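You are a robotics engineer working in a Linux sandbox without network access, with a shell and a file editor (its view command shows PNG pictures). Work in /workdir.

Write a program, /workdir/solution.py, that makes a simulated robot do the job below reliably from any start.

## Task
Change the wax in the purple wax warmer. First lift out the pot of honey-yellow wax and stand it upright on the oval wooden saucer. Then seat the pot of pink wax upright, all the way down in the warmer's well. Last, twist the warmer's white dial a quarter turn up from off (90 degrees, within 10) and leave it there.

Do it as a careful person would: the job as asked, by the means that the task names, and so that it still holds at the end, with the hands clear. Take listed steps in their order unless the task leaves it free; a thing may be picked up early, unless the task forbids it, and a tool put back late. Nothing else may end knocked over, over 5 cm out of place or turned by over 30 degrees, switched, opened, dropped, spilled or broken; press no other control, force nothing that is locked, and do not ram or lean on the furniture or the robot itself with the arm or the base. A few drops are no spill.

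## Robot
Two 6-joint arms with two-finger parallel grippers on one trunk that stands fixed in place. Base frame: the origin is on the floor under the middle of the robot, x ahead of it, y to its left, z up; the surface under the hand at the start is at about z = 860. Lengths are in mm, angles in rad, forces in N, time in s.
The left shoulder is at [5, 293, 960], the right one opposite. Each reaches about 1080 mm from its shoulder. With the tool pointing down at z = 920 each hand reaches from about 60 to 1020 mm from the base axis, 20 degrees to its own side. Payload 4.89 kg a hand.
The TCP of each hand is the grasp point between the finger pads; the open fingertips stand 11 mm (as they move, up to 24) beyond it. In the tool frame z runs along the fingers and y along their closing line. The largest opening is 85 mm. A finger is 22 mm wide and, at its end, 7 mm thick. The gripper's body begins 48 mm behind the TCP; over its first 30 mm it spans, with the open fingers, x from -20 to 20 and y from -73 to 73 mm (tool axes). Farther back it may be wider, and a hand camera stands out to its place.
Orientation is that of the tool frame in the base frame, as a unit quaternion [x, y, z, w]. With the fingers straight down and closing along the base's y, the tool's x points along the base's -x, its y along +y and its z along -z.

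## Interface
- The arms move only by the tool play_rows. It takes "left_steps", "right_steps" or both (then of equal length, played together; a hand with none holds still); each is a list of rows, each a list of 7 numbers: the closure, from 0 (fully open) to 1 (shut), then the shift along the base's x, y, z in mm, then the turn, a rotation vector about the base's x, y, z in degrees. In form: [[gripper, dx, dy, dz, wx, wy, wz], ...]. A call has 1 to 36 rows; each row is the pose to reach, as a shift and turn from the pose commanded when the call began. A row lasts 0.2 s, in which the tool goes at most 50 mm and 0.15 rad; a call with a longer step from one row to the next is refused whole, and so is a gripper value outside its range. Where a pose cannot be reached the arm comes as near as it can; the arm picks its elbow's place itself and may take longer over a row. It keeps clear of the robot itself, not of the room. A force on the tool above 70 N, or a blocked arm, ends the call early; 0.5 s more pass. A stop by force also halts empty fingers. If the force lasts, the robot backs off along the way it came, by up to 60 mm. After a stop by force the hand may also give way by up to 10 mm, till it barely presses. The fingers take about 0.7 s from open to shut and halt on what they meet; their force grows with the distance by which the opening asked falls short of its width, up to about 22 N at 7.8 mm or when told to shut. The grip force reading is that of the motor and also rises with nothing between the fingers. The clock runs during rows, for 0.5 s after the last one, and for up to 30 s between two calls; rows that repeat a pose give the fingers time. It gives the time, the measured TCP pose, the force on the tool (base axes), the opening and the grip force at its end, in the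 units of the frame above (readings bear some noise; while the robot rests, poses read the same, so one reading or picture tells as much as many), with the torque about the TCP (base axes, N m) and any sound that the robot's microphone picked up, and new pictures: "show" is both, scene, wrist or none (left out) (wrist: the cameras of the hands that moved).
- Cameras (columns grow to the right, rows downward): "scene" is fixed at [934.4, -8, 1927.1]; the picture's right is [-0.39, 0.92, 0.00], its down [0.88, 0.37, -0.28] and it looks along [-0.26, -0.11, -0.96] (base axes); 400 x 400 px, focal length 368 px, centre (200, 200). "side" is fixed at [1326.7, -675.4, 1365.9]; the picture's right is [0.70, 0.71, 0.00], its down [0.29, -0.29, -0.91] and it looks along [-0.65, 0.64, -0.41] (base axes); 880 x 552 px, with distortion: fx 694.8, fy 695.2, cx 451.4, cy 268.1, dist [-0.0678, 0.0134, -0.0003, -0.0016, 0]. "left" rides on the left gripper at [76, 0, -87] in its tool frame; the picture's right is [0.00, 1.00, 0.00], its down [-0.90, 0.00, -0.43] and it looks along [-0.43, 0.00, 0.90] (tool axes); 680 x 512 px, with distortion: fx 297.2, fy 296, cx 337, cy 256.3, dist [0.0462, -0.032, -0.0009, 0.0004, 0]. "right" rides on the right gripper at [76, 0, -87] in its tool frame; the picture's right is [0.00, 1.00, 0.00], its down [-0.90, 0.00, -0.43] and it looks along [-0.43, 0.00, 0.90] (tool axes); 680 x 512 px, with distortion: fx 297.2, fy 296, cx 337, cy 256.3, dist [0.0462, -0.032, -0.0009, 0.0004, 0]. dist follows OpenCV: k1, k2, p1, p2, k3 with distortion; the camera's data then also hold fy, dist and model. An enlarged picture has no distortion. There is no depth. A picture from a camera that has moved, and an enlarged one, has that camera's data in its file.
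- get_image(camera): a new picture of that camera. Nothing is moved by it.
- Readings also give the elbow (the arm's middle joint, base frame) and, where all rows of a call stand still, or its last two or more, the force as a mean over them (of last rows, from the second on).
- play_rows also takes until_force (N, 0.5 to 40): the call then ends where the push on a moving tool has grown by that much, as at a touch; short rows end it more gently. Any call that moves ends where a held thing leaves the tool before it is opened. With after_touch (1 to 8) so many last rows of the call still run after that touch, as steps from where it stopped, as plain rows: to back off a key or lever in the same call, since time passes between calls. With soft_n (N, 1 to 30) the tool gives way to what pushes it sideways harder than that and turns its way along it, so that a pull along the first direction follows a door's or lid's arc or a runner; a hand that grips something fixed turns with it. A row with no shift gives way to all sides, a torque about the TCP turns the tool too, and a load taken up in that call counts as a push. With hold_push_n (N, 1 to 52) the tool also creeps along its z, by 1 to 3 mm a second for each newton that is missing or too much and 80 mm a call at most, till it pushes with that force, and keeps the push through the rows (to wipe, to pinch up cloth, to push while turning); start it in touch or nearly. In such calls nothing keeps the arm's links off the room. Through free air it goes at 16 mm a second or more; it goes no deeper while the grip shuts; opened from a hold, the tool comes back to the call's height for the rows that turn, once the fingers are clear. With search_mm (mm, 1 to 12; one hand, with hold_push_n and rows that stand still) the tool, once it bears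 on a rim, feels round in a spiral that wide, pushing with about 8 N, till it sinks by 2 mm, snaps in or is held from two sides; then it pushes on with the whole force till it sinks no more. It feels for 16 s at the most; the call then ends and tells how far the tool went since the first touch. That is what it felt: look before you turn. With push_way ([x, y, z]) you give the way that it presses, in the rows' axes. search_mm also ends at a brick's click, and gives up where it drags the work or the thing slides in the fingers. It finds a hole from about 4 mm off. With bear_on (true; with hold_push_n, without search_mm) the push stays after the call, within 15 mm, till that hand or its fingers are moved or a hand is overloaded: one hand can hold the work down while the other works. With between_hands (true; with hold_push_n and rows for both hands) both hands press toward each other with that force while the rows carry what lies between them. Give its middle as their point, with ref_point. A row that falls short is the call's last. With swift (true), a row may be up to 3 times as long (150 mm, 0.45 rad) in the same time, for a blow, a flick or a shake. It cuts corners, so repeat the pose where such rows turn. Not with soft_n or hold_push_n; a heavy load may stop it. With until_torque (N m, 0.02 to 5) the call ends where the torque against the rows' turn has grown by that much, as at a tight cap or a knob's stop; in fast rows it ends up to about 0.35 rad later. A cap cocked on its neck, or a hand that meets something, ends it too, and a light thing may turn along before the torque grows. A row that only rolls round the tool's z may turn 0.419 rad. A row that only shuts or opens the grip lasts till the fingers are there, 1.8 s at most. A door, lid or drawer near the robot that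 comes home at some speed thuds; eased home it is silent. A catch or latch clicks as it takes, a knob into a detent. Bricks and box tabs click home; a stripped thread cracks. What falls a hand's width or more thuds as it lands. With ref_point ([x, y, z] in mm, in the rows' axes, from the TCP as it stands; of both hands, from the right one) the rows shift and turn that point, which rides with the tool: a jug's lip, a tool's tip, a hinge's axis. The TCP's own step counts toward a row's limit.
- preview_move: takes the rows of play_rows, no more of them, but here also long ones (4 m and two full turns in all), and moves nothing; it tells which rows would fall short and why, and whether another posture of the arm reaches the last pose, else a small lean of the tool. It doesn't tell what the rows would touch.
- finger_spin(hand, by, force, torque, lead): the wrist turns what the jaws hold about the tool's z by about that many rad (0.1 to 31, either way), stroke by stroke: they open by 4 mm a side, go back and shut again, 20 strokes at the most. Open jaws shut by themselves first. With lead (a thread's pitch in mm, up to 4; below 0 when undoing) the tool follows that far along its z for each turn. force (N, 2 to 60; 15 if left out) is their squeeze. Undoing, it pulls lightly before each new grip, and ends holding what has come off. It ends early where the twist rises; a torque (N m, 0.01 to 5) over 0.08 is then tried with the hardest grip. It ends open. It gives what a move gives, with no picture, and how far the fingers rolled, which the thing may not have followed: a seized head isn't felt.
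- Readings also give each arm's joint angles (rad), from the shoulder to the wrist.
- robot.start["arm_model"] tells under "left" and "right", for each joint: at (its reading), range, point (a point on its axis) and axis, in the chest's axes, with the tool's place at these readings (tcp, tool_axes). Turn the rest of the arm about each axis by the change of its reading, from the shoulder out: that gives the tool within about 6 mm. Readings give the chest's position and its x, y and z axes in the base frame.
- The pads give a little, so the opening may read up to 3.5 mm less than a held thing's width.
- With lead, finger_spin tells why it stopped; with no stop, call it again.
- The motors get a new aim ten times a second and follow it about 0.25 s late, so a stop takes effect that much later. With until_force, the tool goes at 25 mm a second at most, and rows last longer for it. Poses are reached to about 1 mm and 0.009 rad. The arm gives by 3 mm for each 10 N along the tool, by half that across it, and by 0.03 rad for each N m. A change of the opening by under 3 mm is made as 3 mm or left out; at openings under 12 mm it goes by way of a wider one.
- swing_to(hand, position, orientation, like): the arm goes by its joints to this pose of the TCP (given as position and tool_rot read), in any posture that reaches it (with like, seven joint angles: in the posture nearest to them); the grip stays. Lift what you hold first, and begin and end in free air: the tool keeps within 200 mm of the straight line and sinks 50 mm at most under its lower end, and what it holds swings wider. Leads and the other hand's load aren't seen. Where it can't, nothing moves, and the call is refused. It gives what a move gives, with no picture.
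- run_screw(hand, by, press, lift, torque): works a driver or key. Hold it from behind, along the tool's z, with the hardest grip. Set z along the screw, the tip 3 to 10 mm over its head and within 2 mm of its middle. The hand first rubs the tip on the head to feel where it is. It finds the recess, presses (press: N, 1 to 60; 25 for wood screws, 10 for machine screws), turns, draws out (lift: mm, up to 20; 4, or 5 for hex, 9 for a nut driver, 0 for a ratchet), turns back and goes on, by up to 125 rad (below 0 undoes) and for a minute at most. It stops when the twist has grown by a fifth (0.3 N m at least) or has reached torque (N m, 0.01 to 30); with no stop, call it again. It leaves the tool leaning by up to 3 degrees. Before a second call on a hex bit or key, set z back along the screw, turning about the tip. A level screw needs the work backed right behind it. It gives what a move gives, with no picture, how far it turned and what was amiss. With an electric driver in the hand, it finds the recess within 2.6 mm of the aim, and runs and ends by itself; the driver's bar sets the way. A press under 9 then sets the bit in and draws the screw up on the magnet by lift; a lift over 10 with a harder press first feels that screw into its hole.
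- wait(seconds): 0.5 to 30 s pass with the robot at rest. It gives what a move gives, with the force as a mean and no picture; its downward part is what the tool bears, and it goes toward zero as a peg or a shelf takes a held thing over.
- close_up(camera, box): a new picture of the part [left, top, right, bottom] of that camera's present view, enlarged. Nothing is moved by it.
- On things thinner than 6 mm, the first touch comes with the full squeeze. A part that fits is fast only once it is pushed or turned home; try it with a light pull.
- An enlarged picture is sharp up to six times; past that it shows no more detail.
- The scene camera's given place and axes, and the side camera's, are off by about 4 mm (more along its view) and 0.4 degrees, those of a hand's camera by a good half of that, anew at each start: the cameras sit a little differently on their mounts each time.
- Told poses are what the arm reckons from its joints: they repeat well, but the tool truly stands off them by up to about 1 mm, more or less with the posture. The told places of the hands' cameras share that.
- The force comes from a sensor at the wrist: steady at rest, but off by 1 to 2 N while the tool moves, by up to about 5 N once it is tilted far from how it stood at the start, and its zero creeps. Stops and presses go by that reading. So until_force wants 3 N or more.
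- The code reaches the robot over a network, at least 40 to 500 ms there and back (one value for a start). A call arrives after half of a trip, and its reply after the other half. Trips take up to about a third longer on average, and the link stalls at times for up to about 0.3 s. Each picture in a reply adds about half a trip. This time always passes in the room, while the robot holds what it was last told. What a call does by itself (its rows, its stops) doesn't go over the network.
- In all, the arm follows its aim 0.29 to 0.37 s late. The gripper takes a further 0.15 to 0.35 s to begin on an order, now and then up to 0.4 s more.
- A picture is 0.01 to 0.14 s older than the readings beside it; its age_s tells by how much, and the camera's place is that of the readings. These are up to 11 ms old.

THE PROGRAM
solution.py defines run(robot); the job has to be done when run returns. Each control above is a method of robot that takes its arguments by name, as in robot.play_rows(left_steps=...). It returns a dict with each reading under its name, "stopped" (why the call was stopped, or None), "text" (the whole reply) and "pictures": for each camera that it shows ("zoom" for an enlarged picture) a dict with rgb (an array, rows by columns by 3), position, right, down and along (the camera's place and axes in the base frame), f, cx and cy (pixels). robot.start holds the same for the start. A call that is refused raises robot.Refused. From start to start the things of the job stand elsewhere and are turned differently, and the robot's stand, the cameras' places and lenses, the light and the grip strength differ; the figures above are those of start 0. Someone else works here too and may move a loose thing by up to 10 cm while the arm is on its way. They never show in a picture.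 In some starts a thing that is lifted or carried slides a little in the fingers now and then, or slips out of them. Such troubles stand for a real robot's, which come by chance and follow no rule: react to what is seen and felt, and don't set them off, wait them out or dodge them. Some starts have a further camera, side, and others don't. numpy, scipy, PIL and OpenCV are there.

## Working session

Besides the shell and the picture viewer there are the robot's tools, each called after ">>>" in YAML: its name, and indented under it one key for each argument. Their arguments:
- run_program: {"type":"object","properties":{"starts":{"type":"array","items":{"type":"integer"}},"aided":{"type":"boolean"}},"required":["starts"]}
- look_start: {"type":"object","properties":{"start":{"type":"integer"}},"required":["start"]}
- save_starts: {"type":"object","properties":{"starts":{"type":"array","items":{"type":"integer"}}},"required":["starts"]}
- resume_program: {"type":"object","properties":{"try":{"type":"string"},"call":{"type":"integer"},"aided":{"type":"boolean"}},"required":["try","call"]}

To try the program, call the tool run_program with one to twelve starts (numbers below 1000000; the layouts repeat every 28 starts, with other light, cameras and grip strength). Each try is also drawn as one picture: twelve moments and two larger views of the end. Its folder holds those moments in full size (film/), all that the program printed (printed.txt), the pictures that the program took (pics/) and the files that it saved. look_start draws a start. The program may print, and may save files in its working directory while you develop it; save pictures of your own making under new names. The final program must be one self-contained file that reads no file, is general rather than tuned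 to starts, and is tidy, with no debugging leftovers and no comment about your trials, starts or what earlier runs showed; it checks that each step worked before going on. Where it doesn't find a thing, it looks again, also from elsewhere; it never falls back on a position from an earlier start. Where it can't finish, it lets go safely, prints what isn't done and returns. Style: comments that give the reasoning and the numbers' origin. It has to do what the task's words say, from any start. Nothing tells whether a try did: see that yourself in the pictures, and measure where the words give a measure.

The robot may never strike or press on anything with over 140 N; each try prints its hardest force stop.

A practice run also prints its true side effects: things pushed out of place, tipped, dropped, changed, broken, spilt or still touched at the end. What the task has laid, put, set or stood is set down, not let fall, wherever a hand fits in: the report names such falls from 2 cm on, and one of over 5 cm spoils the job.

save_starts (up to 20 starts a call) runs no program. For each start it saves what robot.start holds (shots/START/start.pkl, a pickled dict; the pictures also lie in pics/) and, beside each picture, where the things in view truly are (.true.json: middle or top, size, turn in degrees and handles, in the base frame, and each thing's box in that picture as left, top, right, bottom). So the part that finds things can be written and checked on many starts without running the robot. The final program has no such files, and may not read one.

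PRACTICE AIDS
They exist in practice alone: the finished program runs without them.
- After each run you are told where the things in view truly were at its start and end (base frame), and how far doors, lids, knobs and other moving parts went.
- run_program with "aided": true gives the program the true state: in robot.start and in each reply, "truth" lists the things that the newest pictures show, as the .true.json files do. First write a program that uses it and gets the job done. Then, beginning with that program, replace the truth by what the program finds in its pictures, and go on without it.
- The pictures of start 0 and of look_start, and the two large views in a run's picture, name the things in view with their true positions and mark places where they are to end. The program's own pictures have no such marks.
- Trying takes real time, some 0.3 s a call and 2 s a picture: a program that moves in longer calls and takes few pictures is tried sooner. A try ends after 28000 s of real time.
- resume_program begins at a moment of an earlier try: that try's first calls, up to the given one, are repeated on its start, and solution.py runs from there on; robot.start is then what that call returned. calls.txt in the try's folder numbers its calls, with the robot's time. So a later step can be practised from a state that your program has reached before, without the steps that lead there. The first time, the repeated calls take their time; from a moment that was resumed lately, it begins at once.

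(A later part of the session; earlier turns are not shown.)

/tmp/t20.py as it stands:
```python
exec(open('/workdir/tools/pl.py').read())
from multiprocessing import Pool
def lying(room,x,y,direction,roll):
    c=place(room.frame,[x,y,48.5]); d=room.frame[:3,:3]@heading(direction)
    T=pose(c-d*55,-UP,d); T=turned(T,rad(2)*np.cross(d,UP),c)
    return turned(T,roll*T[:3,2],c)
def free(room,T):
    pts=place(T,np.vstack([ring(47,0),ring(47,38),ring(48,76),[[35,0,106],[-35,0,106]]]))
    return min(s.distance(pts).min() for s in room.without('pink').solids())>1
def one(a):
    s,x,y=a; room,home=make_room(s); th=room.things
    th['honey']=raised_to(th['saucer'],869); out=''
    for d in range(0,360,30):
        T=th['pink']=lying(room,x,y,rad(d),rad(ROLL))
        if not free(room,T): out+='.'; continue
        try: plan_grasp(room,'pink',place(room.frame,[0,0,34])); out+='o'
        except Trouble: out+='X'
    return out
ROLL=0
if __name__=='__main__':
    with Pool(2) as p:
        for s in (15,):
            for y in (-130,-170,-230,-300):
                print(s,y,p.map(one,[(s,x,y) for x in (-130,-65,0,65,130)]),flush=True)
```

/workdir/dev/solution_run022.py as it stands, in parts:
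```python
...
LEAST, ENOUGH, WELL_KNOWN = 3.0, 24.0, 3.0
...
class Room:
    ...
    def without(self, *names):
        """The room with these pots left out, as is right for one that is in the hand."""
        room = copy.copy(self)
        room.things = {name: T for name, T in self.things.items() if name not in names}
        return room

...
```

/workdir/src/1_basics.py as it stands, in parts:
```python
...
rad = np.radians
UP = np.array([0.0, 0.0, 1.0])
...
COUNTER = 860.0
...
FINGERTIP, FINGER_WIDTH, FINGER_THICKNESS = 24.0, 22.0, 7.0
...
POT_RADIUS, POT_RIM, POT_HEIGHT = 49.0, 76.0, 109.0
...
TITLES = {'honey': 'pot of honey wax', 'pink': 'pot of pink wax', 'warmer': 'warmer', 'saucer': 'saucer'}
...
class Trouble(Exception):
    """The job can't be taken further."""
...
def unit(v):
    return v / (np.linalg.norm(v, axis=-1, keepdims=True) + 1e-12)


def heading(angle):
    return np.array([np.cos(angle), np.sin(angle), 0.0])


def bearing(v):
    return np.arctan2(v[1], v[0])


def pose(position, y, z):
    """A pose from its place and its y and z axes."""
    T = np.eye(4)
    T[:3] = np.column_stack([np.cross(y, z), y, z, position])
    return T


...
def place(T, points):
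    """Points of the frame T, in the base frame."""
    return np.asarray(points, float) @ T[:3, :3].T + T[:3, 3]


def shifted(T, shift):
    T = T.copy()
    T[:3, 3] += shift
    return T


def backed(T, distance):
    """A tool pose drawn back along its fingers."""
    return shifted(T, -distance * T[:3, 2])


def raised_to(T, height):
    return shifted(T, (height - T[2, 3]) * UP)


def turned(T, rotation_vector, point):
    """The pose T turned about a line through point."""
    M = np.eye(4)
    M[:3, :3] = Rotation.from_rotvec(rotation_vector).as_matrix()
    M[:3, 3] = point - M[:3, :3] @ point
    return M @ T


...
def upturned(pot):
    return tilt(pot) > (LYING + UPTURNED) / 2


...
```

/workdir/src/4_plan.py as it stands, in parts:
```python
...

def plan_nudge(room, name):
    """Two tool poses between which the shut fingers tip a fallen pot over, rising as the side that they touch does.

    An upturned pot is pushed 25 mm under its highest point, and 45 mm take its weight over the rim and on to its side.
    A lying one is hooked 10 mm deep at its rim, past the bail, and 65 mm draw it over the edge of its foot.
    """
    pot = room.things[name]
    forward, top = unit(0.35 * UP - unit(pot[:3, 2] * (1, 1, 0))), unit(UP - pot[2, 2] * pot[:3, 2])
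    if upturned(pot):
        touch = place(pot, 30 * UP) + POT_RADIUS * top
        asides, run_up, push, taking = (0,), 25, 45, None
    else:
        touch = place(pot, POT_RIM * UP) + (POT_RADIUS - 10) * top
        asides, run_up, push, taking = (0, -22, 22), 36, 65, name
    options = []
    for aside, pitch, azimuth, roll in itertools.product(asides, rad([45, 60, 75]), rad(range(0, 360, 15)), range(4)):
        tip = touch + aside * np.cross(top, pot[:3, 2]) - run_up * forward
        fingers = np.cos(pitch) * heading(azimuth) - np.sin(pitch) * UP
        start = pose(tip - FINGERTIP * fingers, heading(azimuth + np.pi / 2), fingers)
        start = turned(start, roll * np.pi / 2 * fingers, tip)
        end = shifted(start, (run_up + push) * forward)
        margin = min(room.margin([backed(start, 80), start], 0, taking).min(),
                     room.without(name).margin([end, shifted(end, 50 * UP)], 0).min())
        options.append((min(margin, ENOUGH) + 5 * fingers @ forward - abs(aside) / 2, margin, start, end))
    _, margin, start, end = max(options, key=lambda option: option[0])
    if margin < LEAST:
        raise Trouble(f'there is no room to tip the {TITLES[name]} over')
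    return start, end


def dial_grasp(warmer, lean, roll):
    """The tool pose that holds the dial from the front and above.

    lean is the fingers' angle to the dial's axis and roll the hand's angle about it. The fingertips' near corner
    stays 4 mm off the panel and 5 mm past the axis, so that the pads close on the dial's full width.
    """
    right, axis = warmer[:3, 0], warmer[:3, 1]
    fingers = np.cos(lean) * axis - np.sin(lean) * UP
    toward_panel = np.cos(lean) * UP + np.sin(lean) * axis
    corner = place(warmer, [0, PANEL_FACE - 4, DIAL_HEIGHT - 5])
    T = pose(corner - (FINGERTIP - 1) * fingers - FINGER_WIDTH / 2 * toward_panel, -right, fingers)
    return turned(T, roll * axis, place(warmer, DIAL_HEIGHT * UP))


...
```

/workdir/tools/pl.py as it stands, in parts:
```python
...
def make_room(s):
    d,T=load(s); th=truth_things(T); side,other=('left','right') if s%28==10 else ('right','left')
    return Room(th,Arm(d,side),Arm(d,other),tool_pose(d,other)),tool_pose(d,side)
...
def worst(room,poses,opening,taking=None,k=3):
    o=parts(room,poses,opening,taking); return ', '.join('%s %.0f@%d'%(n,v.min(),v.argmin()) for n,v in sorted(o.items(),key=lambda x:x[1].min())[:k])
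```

```bash
cd /workdir/runs/026_start99 && grep -v "search\|spot \|plan_travel" log.txt | cut -c1-150 | head -120
```

```text
FIND pink
  view #0
  fallen_pot    pink s0.46 [1041.5 -248.9  891.2] y-140 t94.3 (4.6s)
  see pink False [ 883.1 -327.7  892.6] y104 t0.1 (5.1s)
   t75.1 n20 [ 537.2 -551.4 1221.5] err 0.7 0.003 w16.7 F[0.0, 0.1, 0.7] 
   t76.8 n4 [ 468.2 -550.2 1220.3] err 1.3 0.003 w16.7 F[0.2, 0.0, 0.2] 
  fallen_pot    pink s0.93 [ 935.4 -322.   915. ] y87 t88.9 (6.5s)
  zoom_in pink True [ 935.1 -323.3  915. ] y88 t88.8 (0.1s)
   t86.0 n4 [ 537.4 -550.7 1221.6] err 0.5 0.008 w16.7 F[-0.8, -0.1, 0.8] 
REACH_FOR pink warmer
  plan_grasp None (0.7s)
TIP_OVER pink
  plan_nudge [1031. -363.  961.] [ 0.5   0.5  -0.71] (1.3s)
   t92.4 n17 [ 990.5 -402.4 1017.3] err 0.6 0.004 w16.7 F[0.2, -0.1, 0.0] 
  view #1
  fallen_pot    pink s0.00 None (2.4s)
  see pink False [ 935.1 -323.3  915. ] y88 t88.8 (2.9s)
  plan_nudge [1031. -363.  961.] [ 0.5   0.5  -0.71] (1.3s)
   t98.3 n3 [ 991.5 -402.9 1017.1] err 0.5 0.004 w16.7 F[0.1, 0.2, -0.2] 
   t100.0 n2 [ 991.5 -403.  1017.1] err 0.1 0.000 w0.0 F[0.2, 0.2, -0.1] 
   t105.2 n22 [1030.9 -363.3  960.5] err 0.6 0.008 w0.0 F[0.5, -0.7, 0.5] 
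   t111.8 n28 [ 935.8 -357.9  993.9] err 0.2 0.006 w0.0 F[0.9, 0.2, 0.2] 
   t113.8 n6 [ 935.8 -358.1 1043.6] err 0.4 0.002 w0.0 F[0.5, -0.3, 0.0] 
   t117.9 n16 [ 537.  -550.8 1222.1] err 1.1 0.003 w16.7 F[0.0, 0.0, 0.1] 
FIND pink
  view #2
  fallen_pot    pink s0.49 [ 451.9 -398.3  904.5] y-48 t79.2 (3.8s)
  see pink False [ 935.1 -323.3  915. ] y88 t88.8 (4.0s)
   t123.8 n3 [ 538.5 -550.7 1220.8] err 1.1 0.003 w16.7 F[0.3, -0.2, 0.0] 
   t125.4 n4 [ 466.6 -551.  1220.3] err 1.2 0.008 w16.7 F[0.5, 0.0, 0.1] 
   t127.5 n4 [ 538.1 -550.2 1221.5] err 1.0 0.003 w16.7 F[-0.3, -0.2, 0.0] 
  plan_grasp None (0.6s)
TIP_OVER pink
  plan_nudge [1031. -363.  961.] [ 0.5   0.5  -0.71] (1.3s)
   t133.8 n17 [ 991.2 -402.9 1017. ] err 0.4 0.006 w16.7 F[0.2, -0.3, 0.5] 
  view #3
  fallen_pot    pink s0.53 [1031.9 -383.9  900.4] y165 t89.6 (2.4s)
  see pink False [ 935.1 -323.3  915. ] y88 t88.8 (2.9s)
  plan_nudge [1031. -363.  961.] [ 0.5   0.5  -0.71] (1.2s)
   t139.8 n3 [ 990.8 -403.1 1018.1] err 1.0 0.004 w16.7 F[0.4, -0.3, 0.2] 
   t141.6 n2 [ 990.8 -403.  1018.2] err 0.1 0.007 w0.0 F[0.4, -0.1, 0.3] 
   t147.0 n23 [1030.7 -363.2  960.1] err 0.8 0.004 w0.0 F[0.2, 0.2, 0.9] 
   t153.5 n28 [ 935.9 -358.   994.1] err 0.1 0.008 w0.0 F[0.6, 0.0, -0.3] 
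   t155.6 n6 [ 936.  -358.  1044.3] err 0.2 0.000 w0.0 F[0.7, -0.3, -0.4] 
   t159.8 n16 [ 537.6 -550.8 1221.2] err 0.2 0.008 w16.7 F[0.3, -0.1, 0.4] 
FIND pink
  view #4
  fallen_pot    pink s0.51 [ 452.6 -398.4  905.7] y145 t79.8 (3.6s)
  see pink False [ 935.1 -323.3  915. ] y88 t88.8 (3.9s)
   t165.4 n3 [ 537.9 -550.7 1221. ] err 0.5 0.004 w16.7 F[0.3, 0.0, 0.3] 
   t167.1 n4 [ 467.3 -550.7 1221. ] err 0.3 0.004 w16.7 F[0.6, -0.2, 0.6] 
   t169.3 n4 [ 537.5 -550.9 1221.1] err 0.0 0.003 w16.7 F[0.2, -0.2, 0.5] 
  plan_grasp None (0.7s)
TIP_OVER pink
  plan_nudge [1031. -363.  961.] [ 0.5   0.5  -0.71] (1.3s)
   t175.6 n17 [ 990.  -402.8 1016.9] err 1.1 0.007 w16.7 F[0.6, 0.2, 0.7] 
  view #5
  fallen_pot    pink s0.37 [ 955.  -384.4  917.5] y31 t90.6 (2.5s)
  see pink True [ 921.9 -317.1  908. ] y80 t89.1 (3.0s)
  plan_nudge [1021. -351.  953.] [ 0.35  0.61 -0.71] (1.3s)
   t182.1 n5 [ 993.3 -400.1 1009.9] err 0.5 0.007 w16.7 F[0.5, 0.2, 0.7] 
   t183.8 n2 [ 993.4 -400.1 1009.9] err 0.1 0.001 w0.0 F[0.6, -0.2, 0.9] 
   t189.1 n22 [1021.  -351.3  953.7] err 0.4 0.005 w0.0 F[0.7, -0.6, 1.0] 
   t195.7 n28 [ 927.7 -333.5  986.5] err 0.9 0.008 w0.0 F[1.1, -0.7, 0.6] 
   t197.7 n6 [ 927.6 -333.3 1036.4] err 0.2 0.000 w0.0 F[0.6, -0.3, 0.3] 
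   t201.9 n16 [ 536.8 -551.1 1221.7] err 0.9 0.007 w16.7 F[0.3, 0.0, 0.5] 
FIND pink
  view #6
  fallen_pot    pink s0.51 [ 454.4 -401.8  907.3] y140 t79.5 (3.6s)
  see pink False [ 921.9 -317.1  908. ] y80 t89.1 (3.8s)
   t207.5 n3 [ 537.9 -550.9 1220.4] err 0.8 0.009 w16.7 F[0.3, -0.2, 0.7] 
   t209.4 n4 [ 467.9 -550.7 1220.8] err 0.5 0.007 w16.7 F[0.7, -0.3, 0.2] 
  fallen_pot    pink s0.95 [ 885.3 -295.9  910.2] y70 t87.3 (6.5s)
  zoom_in pink True [ 885.3 -295.6  910.2] y69 t87.6 (0.1s)
   t218.6 n4 [ 537.1 -551.  1221.3] err 0.5 0.007 w16.7 F[-0.5, -0.3, 0.5] 
  plan_grasp None (0.7s)
TIP_OVER pink
  plan_nudge [ 977. -351.  957.] [ 0.35  0.61 -0.71] (1.3s)
   t224.7 n16 [ 948.7 -399.6 1013.7] err 0.7 0.009 w16.7 F[1.0, -0.4, 0.8] 
  view #7
  see pink True [ 884.1 -296.   906.4] y69 t87.2 (0.3s)
  plan_nudge [ 980. -353.  954.] [ 0.18  0.68 -0.71] (1.3s)
   t228.5 n5 [ 965.2 -408.9 1011.4] err 1.2 0.007 w16.7 F[0.4, -1.0, 1.0] 
   t230.4 n2 [ 965.2 -408.8 1011.4] err 0.1 0.003 w0.0 F[0.2, -0.7, 1.0] 
   t235.9 n23 [ 979.4 -353.9  953.9] err 0.6 0.008 w0.0 F[0.8, -0.8, 1.3] 
   t242.3 n28 [ 891.8 -316.4  987.1] err 0.9 0.004 w0.0 F[1.0, -0.6, 0.9] 
   t244.4 n6 [ 891.5 -317.2 1037.5] err 0.9 0.002 w0.0 F[0.6, -0.9, 0.8] 
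   t248.5 n15 [ 537.1 -551.3 1220.6] err 0.8 0.006 w16.7 F[0.1, -0.6, -0.2] 
FIND pink
  view #8
  fallen_pot    pink s0.52 [ 454.3 -399.6  902.4] y145 t79.4 (4.2s)
  see pink False [ 884.1 -296.   906.4] y69 t87.2 (4.5s)
   t254.9 n3 [ 537.7 -550.8 1221.5] err 0.5 0.009 w16.7 F[0.2, -0.1, -0.3] 
   t256.6 n4 [ 467.5 -549.9 1220.7] err 1.1 0.006 w16.7 F[0.5, 0.0, 0.3] 
  fallen_pot    pink s0.92 [ 848.3 -265.7  912.2] y58 t89.1 (6.4s)
  zoom_in pink True [ 847.7 -268.   912.2] y60 t87.8 (0.1s)
   t265.7 n4 [ 537.1 -550.9 1221.6] err 0.6 0.005 w16.7 F[-0.4, -0.4, 0.6] 
 !! reach_for Setback('the pot of pink wax was not seen to stay in one place')
LET_GO
RELEASE
   t269.2 n13 [ 562.7 -551.6 1361.5] err 0.8 0.000 w16.7 F[0.2, 0.2, -0.7] 
FIND pink
  view #9
  see pink True [ 847.7 -268.   912.2] y60 t87.8 (0.3s)
FIND warmer
  view #10
  see warmer True [1033.5 -184.6  860. ] y-45 t0.0 (0.0s)
REACH_FOR pink warmer
  plan_grasp [28. 81.] (1, 14) (0.7s)
   t275.7 n17 [ 931.4 -421.9 1020.5] err 0.5 0.008 w16.7 F[0.5, -0.9, 0.9] 
  view #11
  fallen_pot    pink s0.88 [ 846.1 -269.1  907.8] y60 t88.6 (6.8s)
  see pink True [ 846.1 -268.8  907.7] y60 t88.6 (7.4s)
TAKE pink
   t285.9 n6 [ 928.4 -383.4  943.5] err 0.6 0.004 w16.7 F[0.8, -0.9, 1.7] 
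  view #12
  see pink True [ 845.4 -270.9  907.3] y61 t88.4 (0.3s)
   t288.0 n3 [ 929.8 -371.6  935.9] err 0.3 0.008 w16.7 F[1.0, -1.6, 1.3] 
   t291.7 n14 [ 935.3 -332.9  915.4] err 0.8 0.004 w16.7 F[0.6, -1.1, 1.6] 
   t293.3 n2 [ 935.2 -333.   915.6] err 0.2 0.000 w6.1 F[0.4, -1.1, 1.8] 
```

View /workdir/runs/026_start99/film.png

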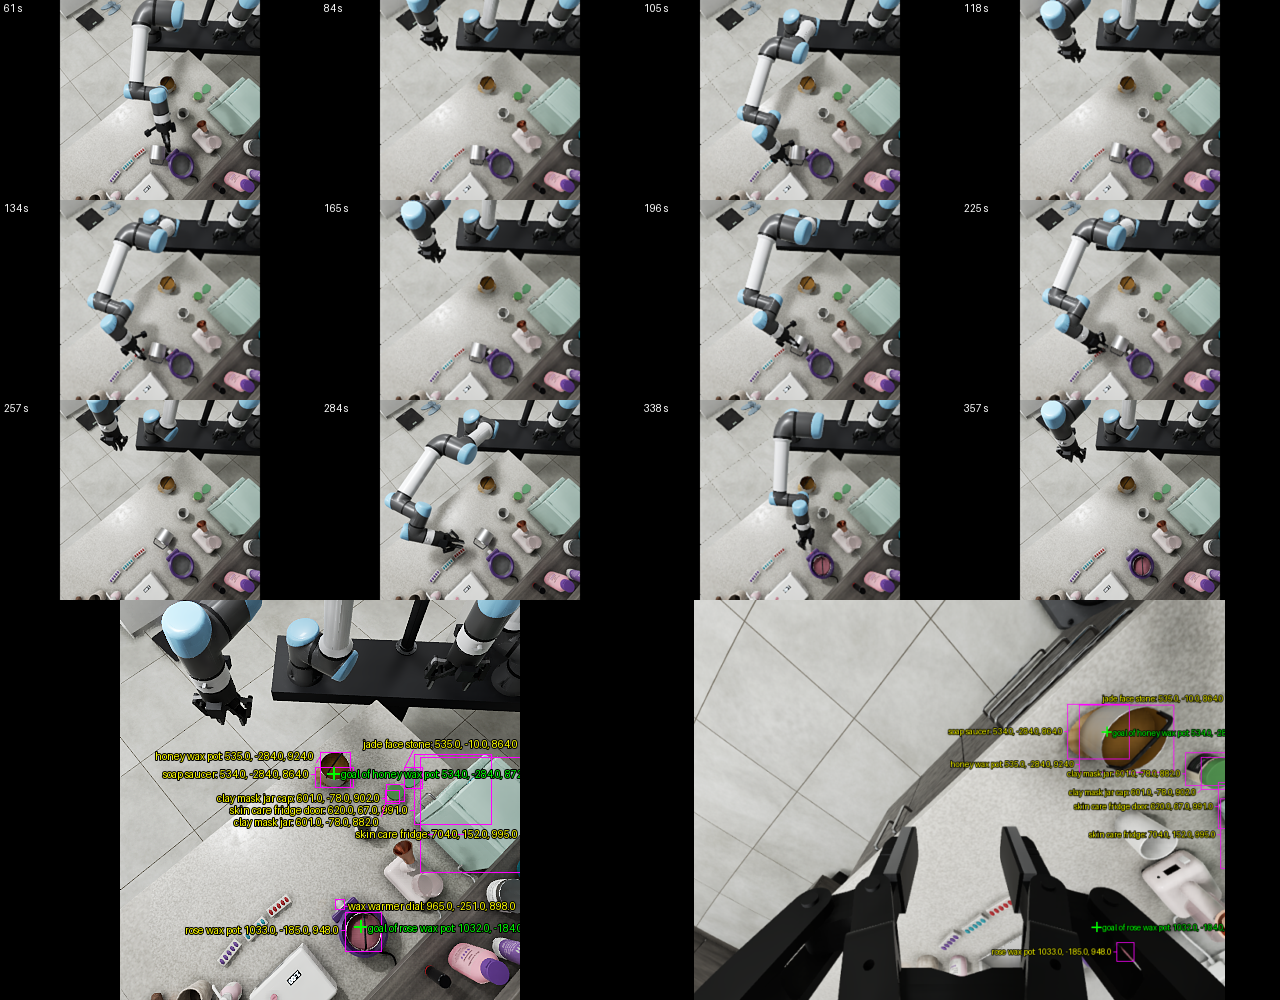

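```bash
cd /workdir && python - <<'E'
p='src/4_plan.py'; s=open(p).read()
s=s.replace('''        touch = place(pot, POT_RIM * UP) + (POT_RADIUS - 10) * top
''','''        touch = np.array([*place(pot, POT_RIM * UP)[:2], COUNTER + 2 * POT_RADIUS - 14])
''').replace("hooked 10 mm deep","hooked 14 mm deep")
s=s.replace("options.append((min(margin, ENOUGH) + 5 * fingers @ forward - abs(aside) / 2, margin, start, end))",
"options.append((min(margin, ENOUGH) + 5 * fingers @ forward + 10 * pitch - abs(aside), margin, start, end))")
open(p,'w').write(s)
E
cat > /tmp/t21.py <<'E'
exec(open('/tmp/t20.py').read().split("ROLL=0")[0])
room,home=make_room(15); th=room.things; th['honey']=raised_to(th['saucer'],869)
c=place(np.linalg.inv(room.frame),[989,-326,860])
for (x,y,d) in ((c[0],c[1],43),(-65,-170,60),(0,-170,90),(-65,-230,120),(0,-230,60),(0,-170,30)):
  for roll in (0,45,90):
    T=th['pink']=lying(room,x,y,rad(d),rad(roll))
    try: S,E=plan_nudge(room,'pink')
    except Trouble as e: print(x,y,d,roll,e); continue
    tip=place(S,[0,0,24]); q=tip-place(T,76*UP); dd=unit(T[:3,2]*(1,1,0))
    print(round(x),round(y),d,roll,'tip %.0f %.0f %.0f'%(q@dd,q@np.cross(UP,dd),q[2]),'pitch %.0f az %.0f'%(np.degrees(np.arcsin(-S[2,2])),np.degrees(bearing(S[:3,2])-bearing(dd))),worst(room,[backed(S,80),S],0,'pink',2),'|',worst(room.without('pink'),[E,shifted(E,50*UP)],0,k=1))
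E
python /tmp/t21.py
```

```text
70 -131 43 0 tip 34 0 23 pitch 60 az 47 nail lamp 7@1, s4 9@1 | spare 75@0
70 -131 43 45 tip 34 0 23 pitch 60 az 47 nail lamp 7@1, s4 9@1 | spare 75@0
70.00357133746832 -130.81475451951133 43 90 there is no room to tip the pot of pink wax over
-65 -170 60 0 tip 34 -0 23 pitch 75 az 60 spare 32@0, s4 39@1 | steamer 88@0
-65 -170 60 45 tip 34 -0 23 pitch 75 az 60 spare 32@0, s4 39@1 | steamer 88@0
-65 -170 60 90 tip 34 -0 23 pitch 75 az 75 s5 6@1, spare 9@0 | steamer 88@0
0 -170 90 0 tip 34 0 23 pitch 75 az -75 spare 39@0, steamer 52@0 | steamer 81@0
0 -170 90 45 tip 34 -0 23 pitch 75 az -75 spare 39@0, s5 47@1 | steamer 81@0
0 -170 90 90 tip 34 -0 23 pitch 75 az -75 s5 6@1, spare 39@0 | spare 36@0
-65 -230 120 0 tip 34 -0 23 pitch 75 az -75 steamer 29@1, s4 48@1 | cup 116@0
-65 -230 120 45 tip 34 -0 23 pitch 75 az -75 steamer 29@1, s5 37@1 | cup 116@0
-65 -230 120 90 tip 34 0 23 pitch 45 az -105 s5 14@1, steamer 15@1 | spare 31@0
0 -230 60 0 tip 34 0 23 pitch 75 az -75 spare 40@0, steamer 42@0 | steamer 96@0
0 -230 60 45 tip 34 0 23 pitch 75 az -75 s5 37@1, spare 40@0 | steamer 96@0
0 -230 60 90 tip 34 -0 23 pitch 75 az -75 s5 6@1, spare 40@0 | spare 88@0
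0 -170 30 0 tip 34 -0 23 pitch 75 az 60 spare 34@0, s4 39@1 | spare 101@1
0 -170 30 45 tip 34 -0 23 pitch 75 az 60 spare 34@0, s4 39@1 | spare 101@1
0 -170 30 90 tip 34 0 23 pitch 75 az 75 s5 6@1, spare 15@0 | spare 87@1
```

```bash
cd /workdir && cat > /tmp/t22.py <<'E'
exec(open('/tmp/t20.py').read().split("ROLL=0")[0])
room,home=make_room(15); th=room.things; th['honey']=raised_to(th['saucer'],869)
c=place(np.linalg.inv(room.frame),[989,-326,860])
pot=th['pink']=lying(room,c[0],c[1],rad(43),0)
forward=unit(0.35 * UP - unit(pot[:3, 2] * (1, 1, 0)))
touch = np.array([*place(pot, POT_RIM * UP)[:2], COUNTER + 2 * POT_RADIUS - 14]); tip=touch-36*forward
for pitch in (60,68,75):
  for az in (-30,-15,0,15):
    for roll in (0,1):
        f=np.cos(rad(pitch))*heading(rad(az))-np.sin(rad(pitch))*UP
        S=turned(pose(tip-FINGERTIP*f,heading(rad(az+90)),f),roll*np.pi/2*f,tip); E=shifted(S,101*forward)
        print(pitch,az,roll,worst(room,[backed(S,80),S],0,'pink'),'|',worst(room.without('pink'),[E,shifted(E,50*UP)],0,k=1))
E
python /tmp/t22.py
```

```text
60 -30 0 s4 1@1, nail lamp 8@1, spare 23@1 | steamer 76@0
60 -30 1 s4 -5@1, nail lamp 11@1, spare 23@1 | steamer 90@0
60 -15 0 s4 1@1, nail lamp 9@1, spare 40@1 | nail strips 94@0
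60 -15 1 s4 -8@1, nail lamp 12@1, spare 40@1 | steamer 77@0
60 0 0 s4 6@1, nail lamp 8@1, spare 48@1 | nail strips 93@0
60 0 1 s4 -6@1, nail lamp 11@1, spare 48@1 | steamer 73@0
60 15 0 s4 1@1, nail lamp 7@1, spare 47@1 | nail strips 92@0
60 15 1 s4 -8@1, nail lamp 9@1, spare 47@1 | steamer 83@0
68 -30 0 spare -4@1, nail lamp 7@1, s4 18@1 | spare 63@1
68 -30 1 spare -4@1, nail lamp 10@1, s4 12@1 | spare 63@1
68 -15 0 nail lamp 8@1, spare 9@1, s4 19@1 | spare 76@1
68 -15 1 spare 9@1, s4 10@1, nail lamp 12@1 | spare 76@1
68 0 0 nail lamp 7@1, spare 15@1, s4 24@1 | spare 82@1
68 0 1 nail lamp 10@1, s4 12@1, spare 15@1 | steamer 82@0
68 15 0 nail lamp 6@1, spare 14@1, s4 18@1 | spare 82@1
68 15 1 nail lamp 8@1, s4 10@1, spare 14@1 | spare 82@1
75 -30 0 spare -36@0, nail lamp 6@1, s3 26@1 | spare 36@1
75 -30 1 spare -36@0, nail lamp 9@1, s3 26@1 | spare 36@1
75 -15 0 spare -24@0, nail lamp 7@1, s3 25@1 | spare 45@1
75 -15 1 spare -24@0, nail lamp 11@1, s3 25@1 | spare 45@1
75 0 0 spare -19@0, nail lamp 6@1, s3 25@1 | spare 49@1
75 0 1 spare -19@0, nail lamp 9@1, s3 25@1 | spare 49@1
75 15 0 spare -20@0, nail lamp 5@1, s3 26@1 | spare 48@1
75 15 1 spare -20@0, nail lamp 7@1, s4 26@1 | spare 48@1
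```

```bash
cd /workdir && python - <<'E'
p='src/4_plan.py'; s=open(p).read()
i=s.index('def plan_nudge'); j=s.index('def dial_grasp')
s=s[:i]+'''def plan_nudge(room, name):
    """Two tool poses between which the shut fingers tip a fallen pot over, rising as the side that they touch does.

    An upturned pot is pushed 25 mm under its highest point, and 45 mm take its weight over the rim and on to its side.
    A lying one is hooked 14 mm deep at its rim, and 65 mm either stand it up or, if it slides, bring it nearer.
    """
    pot = room.things[name]
    axis = unit(pot[:3, 2] * (1, 1, 0))
    forward = unit(0.35 * UP - axis)
    if upturned(pot):
        run_up, push, taking = 25, 45, None
        tip = place(pot, 30 * UP) + POT_RADIUS * unit(UP - pot[2, 2] * pot[:3, 2]) - run_up * forward
    else:
        run_up, push, taking = 36, 65, name
        tip = np.array([*place(pot, POT_RIM * UP)[:2], COUNTER + 2 * POT_RADIUS - 14]) - run_up * forward
        if abs(pot[2, 1]) < 0.7:    # the bail stands up, so the hook goes in beside it
            tip += 22 * np.sign(pot[2, 1]) * unit(pot[:3, 1] * (1, 1, 0))
    options = []
    for pitch, azimuth, roll in itertools.product(rad([45, 57, 68, 78]), rad(range(0, 360, 15)), rad([0, 90, 180, 270])):
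        fingers = np.cos(pitch) * heading(azimuth) - np.sin(pitch) * UP
        start = turned(pose(tip - FINGERTIP * fingers, heading(azimuth + np.pi / 2), fingers), roll * fingers, tip)
        end = shifted(start, (run_up + push) * forward)
        margin = min(room.margin([backed(start, 80), start], 0, taking).min(),
                     room.without(name).margin([end, shifted(end, 50 * UP)], 0).min())
        # Fingers that slant sideways would slew the pot.
        options.append((min(margin, ENOUGH) - 10 * abs(fingers @ np.cross(axis, UP)), margin, start, end))
    _, margin, start, end = max(options, key=lambda option: option[0])
    if margin < LEAST:
        raise Trouble(f'there is no room to tip the {TITLES[name]} over')
    return start, end


'''+s[j:]
s=s.replace("options.append((min(margin, ENOUGH) - 10 * abs(fingers @ np.cross(axis, UP)), margin, start, end))",
"merit = min(margin, ENOUGH) + 5 * fingers @ forward - 10 * abs(fingers @ np.cross(axis, UP))\n        options.append((merit, margin, start, end))")
s=s.replace("        # Fingers that slant sideways would slew the pot.\n","        # Fingers push best along their length, and if they slant sideways they slew the pot.\n")
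s=s.replace("for pitch, azimuth, roll in itertools.product(rad([45, 57, 68, 78]), rad(range(0, 360, 15)), rad([0, 90, 180, 270])):","for pitch, azimuth, roll in rad(list(itertools.product((45, 57, 68, 78), range(0, 360, 15), range(0, 360, 90)))):")
open(p,'w').write(s)
E
python /tmp/t21.py; tools/build.sh tools/log.py tools/resume.py; awk 'length>120{print FILENAME": "FNR}' src/*.py
```

```text
70 -131 43 0 tip 34 -0 23 pitch 68 az 2 nail lamp 10@1, s4 12@1 | steamer 82@0
70 -131 43 45 tip 34 0 23 pitch 68 az 2 nail lamp 10@1, s4 12@1 | steamer 82@0
70 -131 43 90 tip 34 22 23 pitch 68 az 2 spare 12@1, s4 16@1 | steamer 65@0
-65 -170 60 0 tip 34 -0 23 pitch 78 az 0 steamer 43@0, s4 47@1 | steamer 62@0
-65 -170 60 45 tip 34 -0 23 pitch 78 az 0 steamer 43@0, s4 47@1 | steamer 62@0
-65 -170 60 90 tip 34 22 23 pitch 78 az -15 s5 24@1, steamer 27@1 | steamer 45@0
0 -170 90 0 tip 34 0 23 pitch 78 az -0 spare 28@0, s4 47@1 | spare 82@1
0 -170 90 45 tip 34 -0 23 pitch 78 az -0 spare 28@0, s4 47@1 | spare 82@1
0 -170 90 90 tip 34 22 23 pitch 78 az -15 s5 31@1, s4 44@1 | spare 104@1
-65 -230 120 0 tip 34 0 23 pitch 78 az -135 steamer 25@0, spare 26@0 | spare 40@0
-65 -230 120 45 tip 34 0 23 pitch 78 az -135 steamer 25@0, spare 26@0 | spare 40@0
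-65 -230 120 90 tip 34 -22 23 pitch 78 az 15 s5 31@1, s4 44@1 | spare 86@1
0 -230 60 0 tip 34 0 23 pitch 78 az 0 s4 47@1, nail strips 68@1 | nail strips 125@0
0 -230 60 45 tip 34 0 23 pitch 78 az 0 s4 47@1, s5 53@1 | nail strips 125@0
0 -230 60 90 tip 34 22 23 pitch 78 az -15 s5 31@1, s4 44@1 | steamer 116@0
0 -170 30 0 tip 34 -0 23 pitch 78 az 0 spare 31@0, s4 47@1 | steamer 71@0
0 -170 30 45 tip 34 -0 23 pitch 78 az 0 spare 31@0, s4 47@1 | steamer 71@0
0 -170 30 90 tip 34 22 23 pitch 78 az 0 spare 23@0, s5 23@1 | steamer 53@0
1553 solution.py
```

>>> resume_program:
  try: "022_start99"
  call: 33

```text
start 99: the program ran to its end; ended at 468 s after 133 calls; force stops 0; side effects: none; picture: runs/027_start99/film.png
truly, at the start (base frame, mm): honey wax pot middle [1032.0, -184.0, 948.0], turned -45.0 degrees; soap saucer middle [535.0, -284.0, 864.0], turned 102.0 degrees; rose wax pot middle [810.0, -531.0, 915.0], turned 103.0 degrees; wax warmer well top [1032.0, -184.0, 894.0], turned -45.0 degrees; wax warmer dial middle [966.0, -250.0, 898.0], turned to 0.0 degrees (shut 0.0, open 180.0); skin care fridge door middle [620.0, 67.0, 991.0], turned to 0.0 degrees (shut 0.0, open 110.0); jade face stone middle [535.0, -10.0, 864.0], turned -30.0 degrees; clay mask jar cap middle [601.0, -78.0, 902.0], turned -45.0 degrees; clay mask jar middle [601.0, -78.0, 882.0], turned -45.0 degrees; skin care fridge middle [704.0, 152.0, 995.0], turned -45.0 degrees
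truly, at the end (base frame, mm): honey wax pot middle [535.0, -284.0, 924.0], turned -32.0 degrees; soap saucer middle [534.0, -284.0, 864.0], turned 102.0 degrees; rose wax pot middle [1034.0, -182.0, 949.0], turned 120.0 degrees; wax warmer well top [1032.0, -184.0, 894.0], turned -45.0 degrees; wax warmer dial middle [966.0, -251.0, 898.0], turned to 89.8 degrees (shut 0.0, open 180.0); skin care fridge door middle [620.0, 67.0, 991.0], turned to 0.0 degrees (shut 0.0, open 110.0); jade face stone middle [535.0, -10.0, 864.0], turned -30.0 degrees; clay mask jar cap middle [601.0, -78.0, 902.0], turned -45.0 degrees; clay mask jar middle [601.0, -78.0, 882.0], turned -45.0 degrees; skin care fridge middle [704.0, 152.0, 995.0], turned -45.0 degrees
truly, parts that move: wax warmer dial turns from 0 (shut) to 180 (open) degrees: 0 at the start, 0 to 89.8 on the way, 89.8 at the end; skin care fridge door turns from 0 (shut) to 110 (open) degrees: 0 at the start, 0 to 0 on the way, 0 at the end; facial steamer nozzle turns from -25 (shut) to 20 (open) degrees: 0.2 at the start, 0.2 to 0.2 on the way, 0.2 at the end; facial steamer switch turns from -11 (shut) to 11 (open) degrees: -11 at the start, -11 to -11 on the way, -11 at the end; nail lamp start button slides from 0 (shut) to 4 (open) mm: -0 at the start, -0 to -0 on the way, -0 at the end; make-up chest top drawer slides from 0 (shut) to 540 (open) mm: 0 at the start, 0 to 0 on the way, 0 at the end; night mask tube flip top turns from 0 (shut) to 150 (open) degrees: -0 at the start, -0 to -0 on the way, -0 at the end
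Done: stand the pot of honey wax on the saucer.
Trying again: the pot of pink wax was not seen to stay in one place.
Trying again: there is no room to carry the pot of pink wax as it is held.
Done: seat the pot of pink wax in the warmer.
Done: turn the dial a quarter turn up.
Done: leave both pots in their places, with the hands clear.
```

```bash
cd /workdir/runs/027_start99 && grep -v "search\|spot \|plan_travel\|view #\|fallen_pot\|w16.7\|False" log.txt | cut -c1-130 | head -90
```

```text
FIND pink
  zoom_in pink True [ 935.  -323.4  919.4] y88 t88.8 (0.1s)
REACH_FOR pink warmer
  plan_grasp None (0.7s)
TIP_OVER pink
  plan_nudge [1036. -329.  954.] [ 0.37  0.   -0.93] (0.6s)
  plan_nudge [1036. -329.  954.] [ 0.37  0.   -0.93] (0.6s)
   t99.7 n2 [1006.  -330.  1028.9] err 0.1 0.000 w0.0 F[0.2, 0.5, -0.7] 
   t105.2 n23 [1035.8 -328.5  953.6] err 0.8 0.006 w0.0 F[0.1, -0.1, 0.1] 
   t111.7 n28 [ 941.1 -324.2  987.6] err 0.5 0.003 w0.0 F[0.3, 0.7, -0.5] 
   t113.8 n6 [ 941.  -324.4 1037.5] err 0.2 0.000 w0.0 F[0.1, 0.3, -0.7] 
FIND pink
  zoom_in pink True [ 879.4 -322.7  906.1] y91 t87.6 (0.1s)
  plan_grasp None (0.7s)
TIP_OVER pink
  plan_nudge [ 980. -324.  954.] [ 0.37  0.   -0.93] (0.6s)
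  see pink True [ 877.9 -324.5  907.6] y91 t88.5 (0.4s)
  plan_nudge [ 979. -324.  954.] [ 0.37  0.   -0.93] (0.6s)
   t145.2 n2 [ 949.4 -324.3 1028.1] err 0.1 0.000 w0.0 F[-0.1, 0.0, 0.1] 
   t150.5 n22 [ 979.1 -323.6  954.8] err 0.8 0.003 w0.0 F[0.2, 0.2, 0.0] 
   t156.9 n28 [ 883.1 -325.3  987.5] err 1.0 0.006 w0.0 F[0.6, 0.4, -0.2] 
   t159.0 n6 [ 883.2 -325.4 1037.2] err 0.3 0.000 w0.0 F[0.2, 0.1, -0.9] 
FIND pink
  zoom_in pink True [ 822.4 -322.8  910.8] y91 t87.3 (0.1s)
  plan_grasp None (0.7s)
TIP_OVER pink
  plan_nudge [ 927. -323.  956.] [ 0.21  0.   -0.98] (0.6s)
  see pink True [ 820.3 -324.2  908.5] y91 t88.5 (4.9s)
  plan_nudge [ 925. -324.  956.] [ 0.21  0.   -0.98] (0.6s)
   t193.9 n2 [ 909.  -324.1 1033.6] err 0.0 0.000 w0.0 F[0.1, -0.3, 0.1] 
   t199.2 n22 [ 926.  -324.4  956. ] err 1.0 0.010 w0.0 F[0.3, -0.4, 0.3] 
   t205.6 n28 [ 829.  -324.5  989.1] err 1.0 0.008 w0.0 F[0.1, 0.0, -0.1] 
   t207.7 n6 [ 829.3 -324.4 1038.4] err 0.8 0.002 w0.0 F[0.2, -0.4, -0.4] 
FIND pink
  zoom_in pink True [ 770.  -322.1  913.5] y91 t87.3 (0.1s)
  plan_grasp None (0.7s)
TIP_OVER pink
  plan_nudge [ 875. -323.  956.] [ 0.21  0.   -0.98] (0.6s)
  see pink True [ 767.8 -323.8  908.4] y91 t88.5 (4.2s)
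  plan_nudge [ 873. -324.  956.] [ 0.21  0.   -0.98] (0.6s)
   t241.7 n2 [ 856.  -324.2 1033.9] err 0.1 0.008 w0.0 F[0.5, 0.0, 0.1] 
   t247.1 n23 [ 873.  -323.9  955. ] err 0.7 0.007 w0.0 F[0.2, -0.6, -0.1] 
   t253.6 n28 [ 777.7 -323.7  989.3] err 0.5 0.006 w0.0 F[0.9, 0.3, -0.5] 
   t255.7 n6 [ 777.  -323.8 1039.2] err 0.7 0.000 w0.0 F[0.6, 0.0, -0.1] 
FIND pink
  zoom_in pink True [ 718.7 -321.2  907.9] y91 t87.3 (0.1s)
 !! reach_for Setback('the pot of pink wax was not seen to stay in one place')
LET_GO
RELEASE
FIND pink
FIND warmer
REACH_FOR pink warmer
  plan_grasp None (0.7s)
TIP_OVER pink
  plan_nudge [ 833. -325.  956.] [-0.18  0.1  -0.98] (0.6s)
  see pink True [ 715.8 -321.7  907.2] y90 t89.0 (6.9s)
  plan_nudge [ 830. -325.  956.] [-0.18  0.1  -0.98] (0.7s)
   t310.9 n2 [ 844.7 -333.  1034. ] err 0.2 0.000 w0.0 F[-0.1, -0.5, 0.5] 
   t316.4 n23 [ 830.6 -325.4  956.3] err 1.1 0.005 w0.0 F[-0.2, -0.1, 1.2] 
   t322.8 n28 [ 734.6 -324.   988.1] err 0.9 0.003 w0.0 F[0.4, -0.1, 0.9] 
   t324.9 n6 [ 734.5 -324.  1038.2] err 0.1 0.000 w0.0 F[-0.1, -0.7, 1.0] 
FIND pink
  see pink True [ 676.1 -324.9  907.6] y92 t88.4 (5.0s)
  plan_grasp [ 52. 119.] (1, 14) (0.8s)
FIND pink
  see pink True [ 676.8 -323.1  907.5] y92 t88.8 (7.3s)
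  plan_grasp [ 52. 119.] (1, 14) (0.9s)
  see pink True [ 676.6 -322.6  907.6] y92 t88.8 (7.1s)
TAKE pink
  see pink True [ 676.4 -324.2  907.1] y92 t88.4 (0.4s)
   t376.7 n2 [ 785.5 -326.5  917.7] err 0.2 0.004 w5.5 F[-0.5, -1.7, 2.3] 
   t379.6 n10 [ 731.8 -327.9 1005.4] err 0.6 0.004 w5.5 F[0.4, -1.4, -2.1] 
  see_held True [ 704.9 -295.   898. ] y95 t20.4 depth 14.2 (2.0s)
CARRY warmer
 !! carry Setback('there is no room to carry the pot of pink wax as it is held')
LET_GO
   t383.3 n3 [ 731.9 -327.8 1005.3] err 0.2 0.000 w5.5 F[0.3, -1.2, -2.2] 
   t385.9 n14 [ 732.2 -328.   983.4] err 24.0 0.000 w5.5 F[-0.2, -1.2, -1.4] stopped in row 9 (right hand): the force on the tool 
  lower 16.0 (0.0s)
RELEASE
FIND pink
  see pink True [ 715.9 -303.3  860. ] y119 t0.0 (0.4s)
FIND warmer
  see warmer True [1033.5 -184.6  860. ] y-45 t0.0 (0.0s)
REACH_FOR pink warmer
  plan_grasp [35. 25.] (1, 27) (0.2s)
  see pink True [ 715.9 -302.8  860. ] y119 t0.0 (0.3s)
TAKE pink
  see pink True [ 715.6 -303.5  860. ] y120 t0.0 (0.3s)
   t408.0 n2 [ 717.5 -302.5  964.2] err 1.2 0.004 w5.1 F[0.7, 0.8, -0.3] 
```

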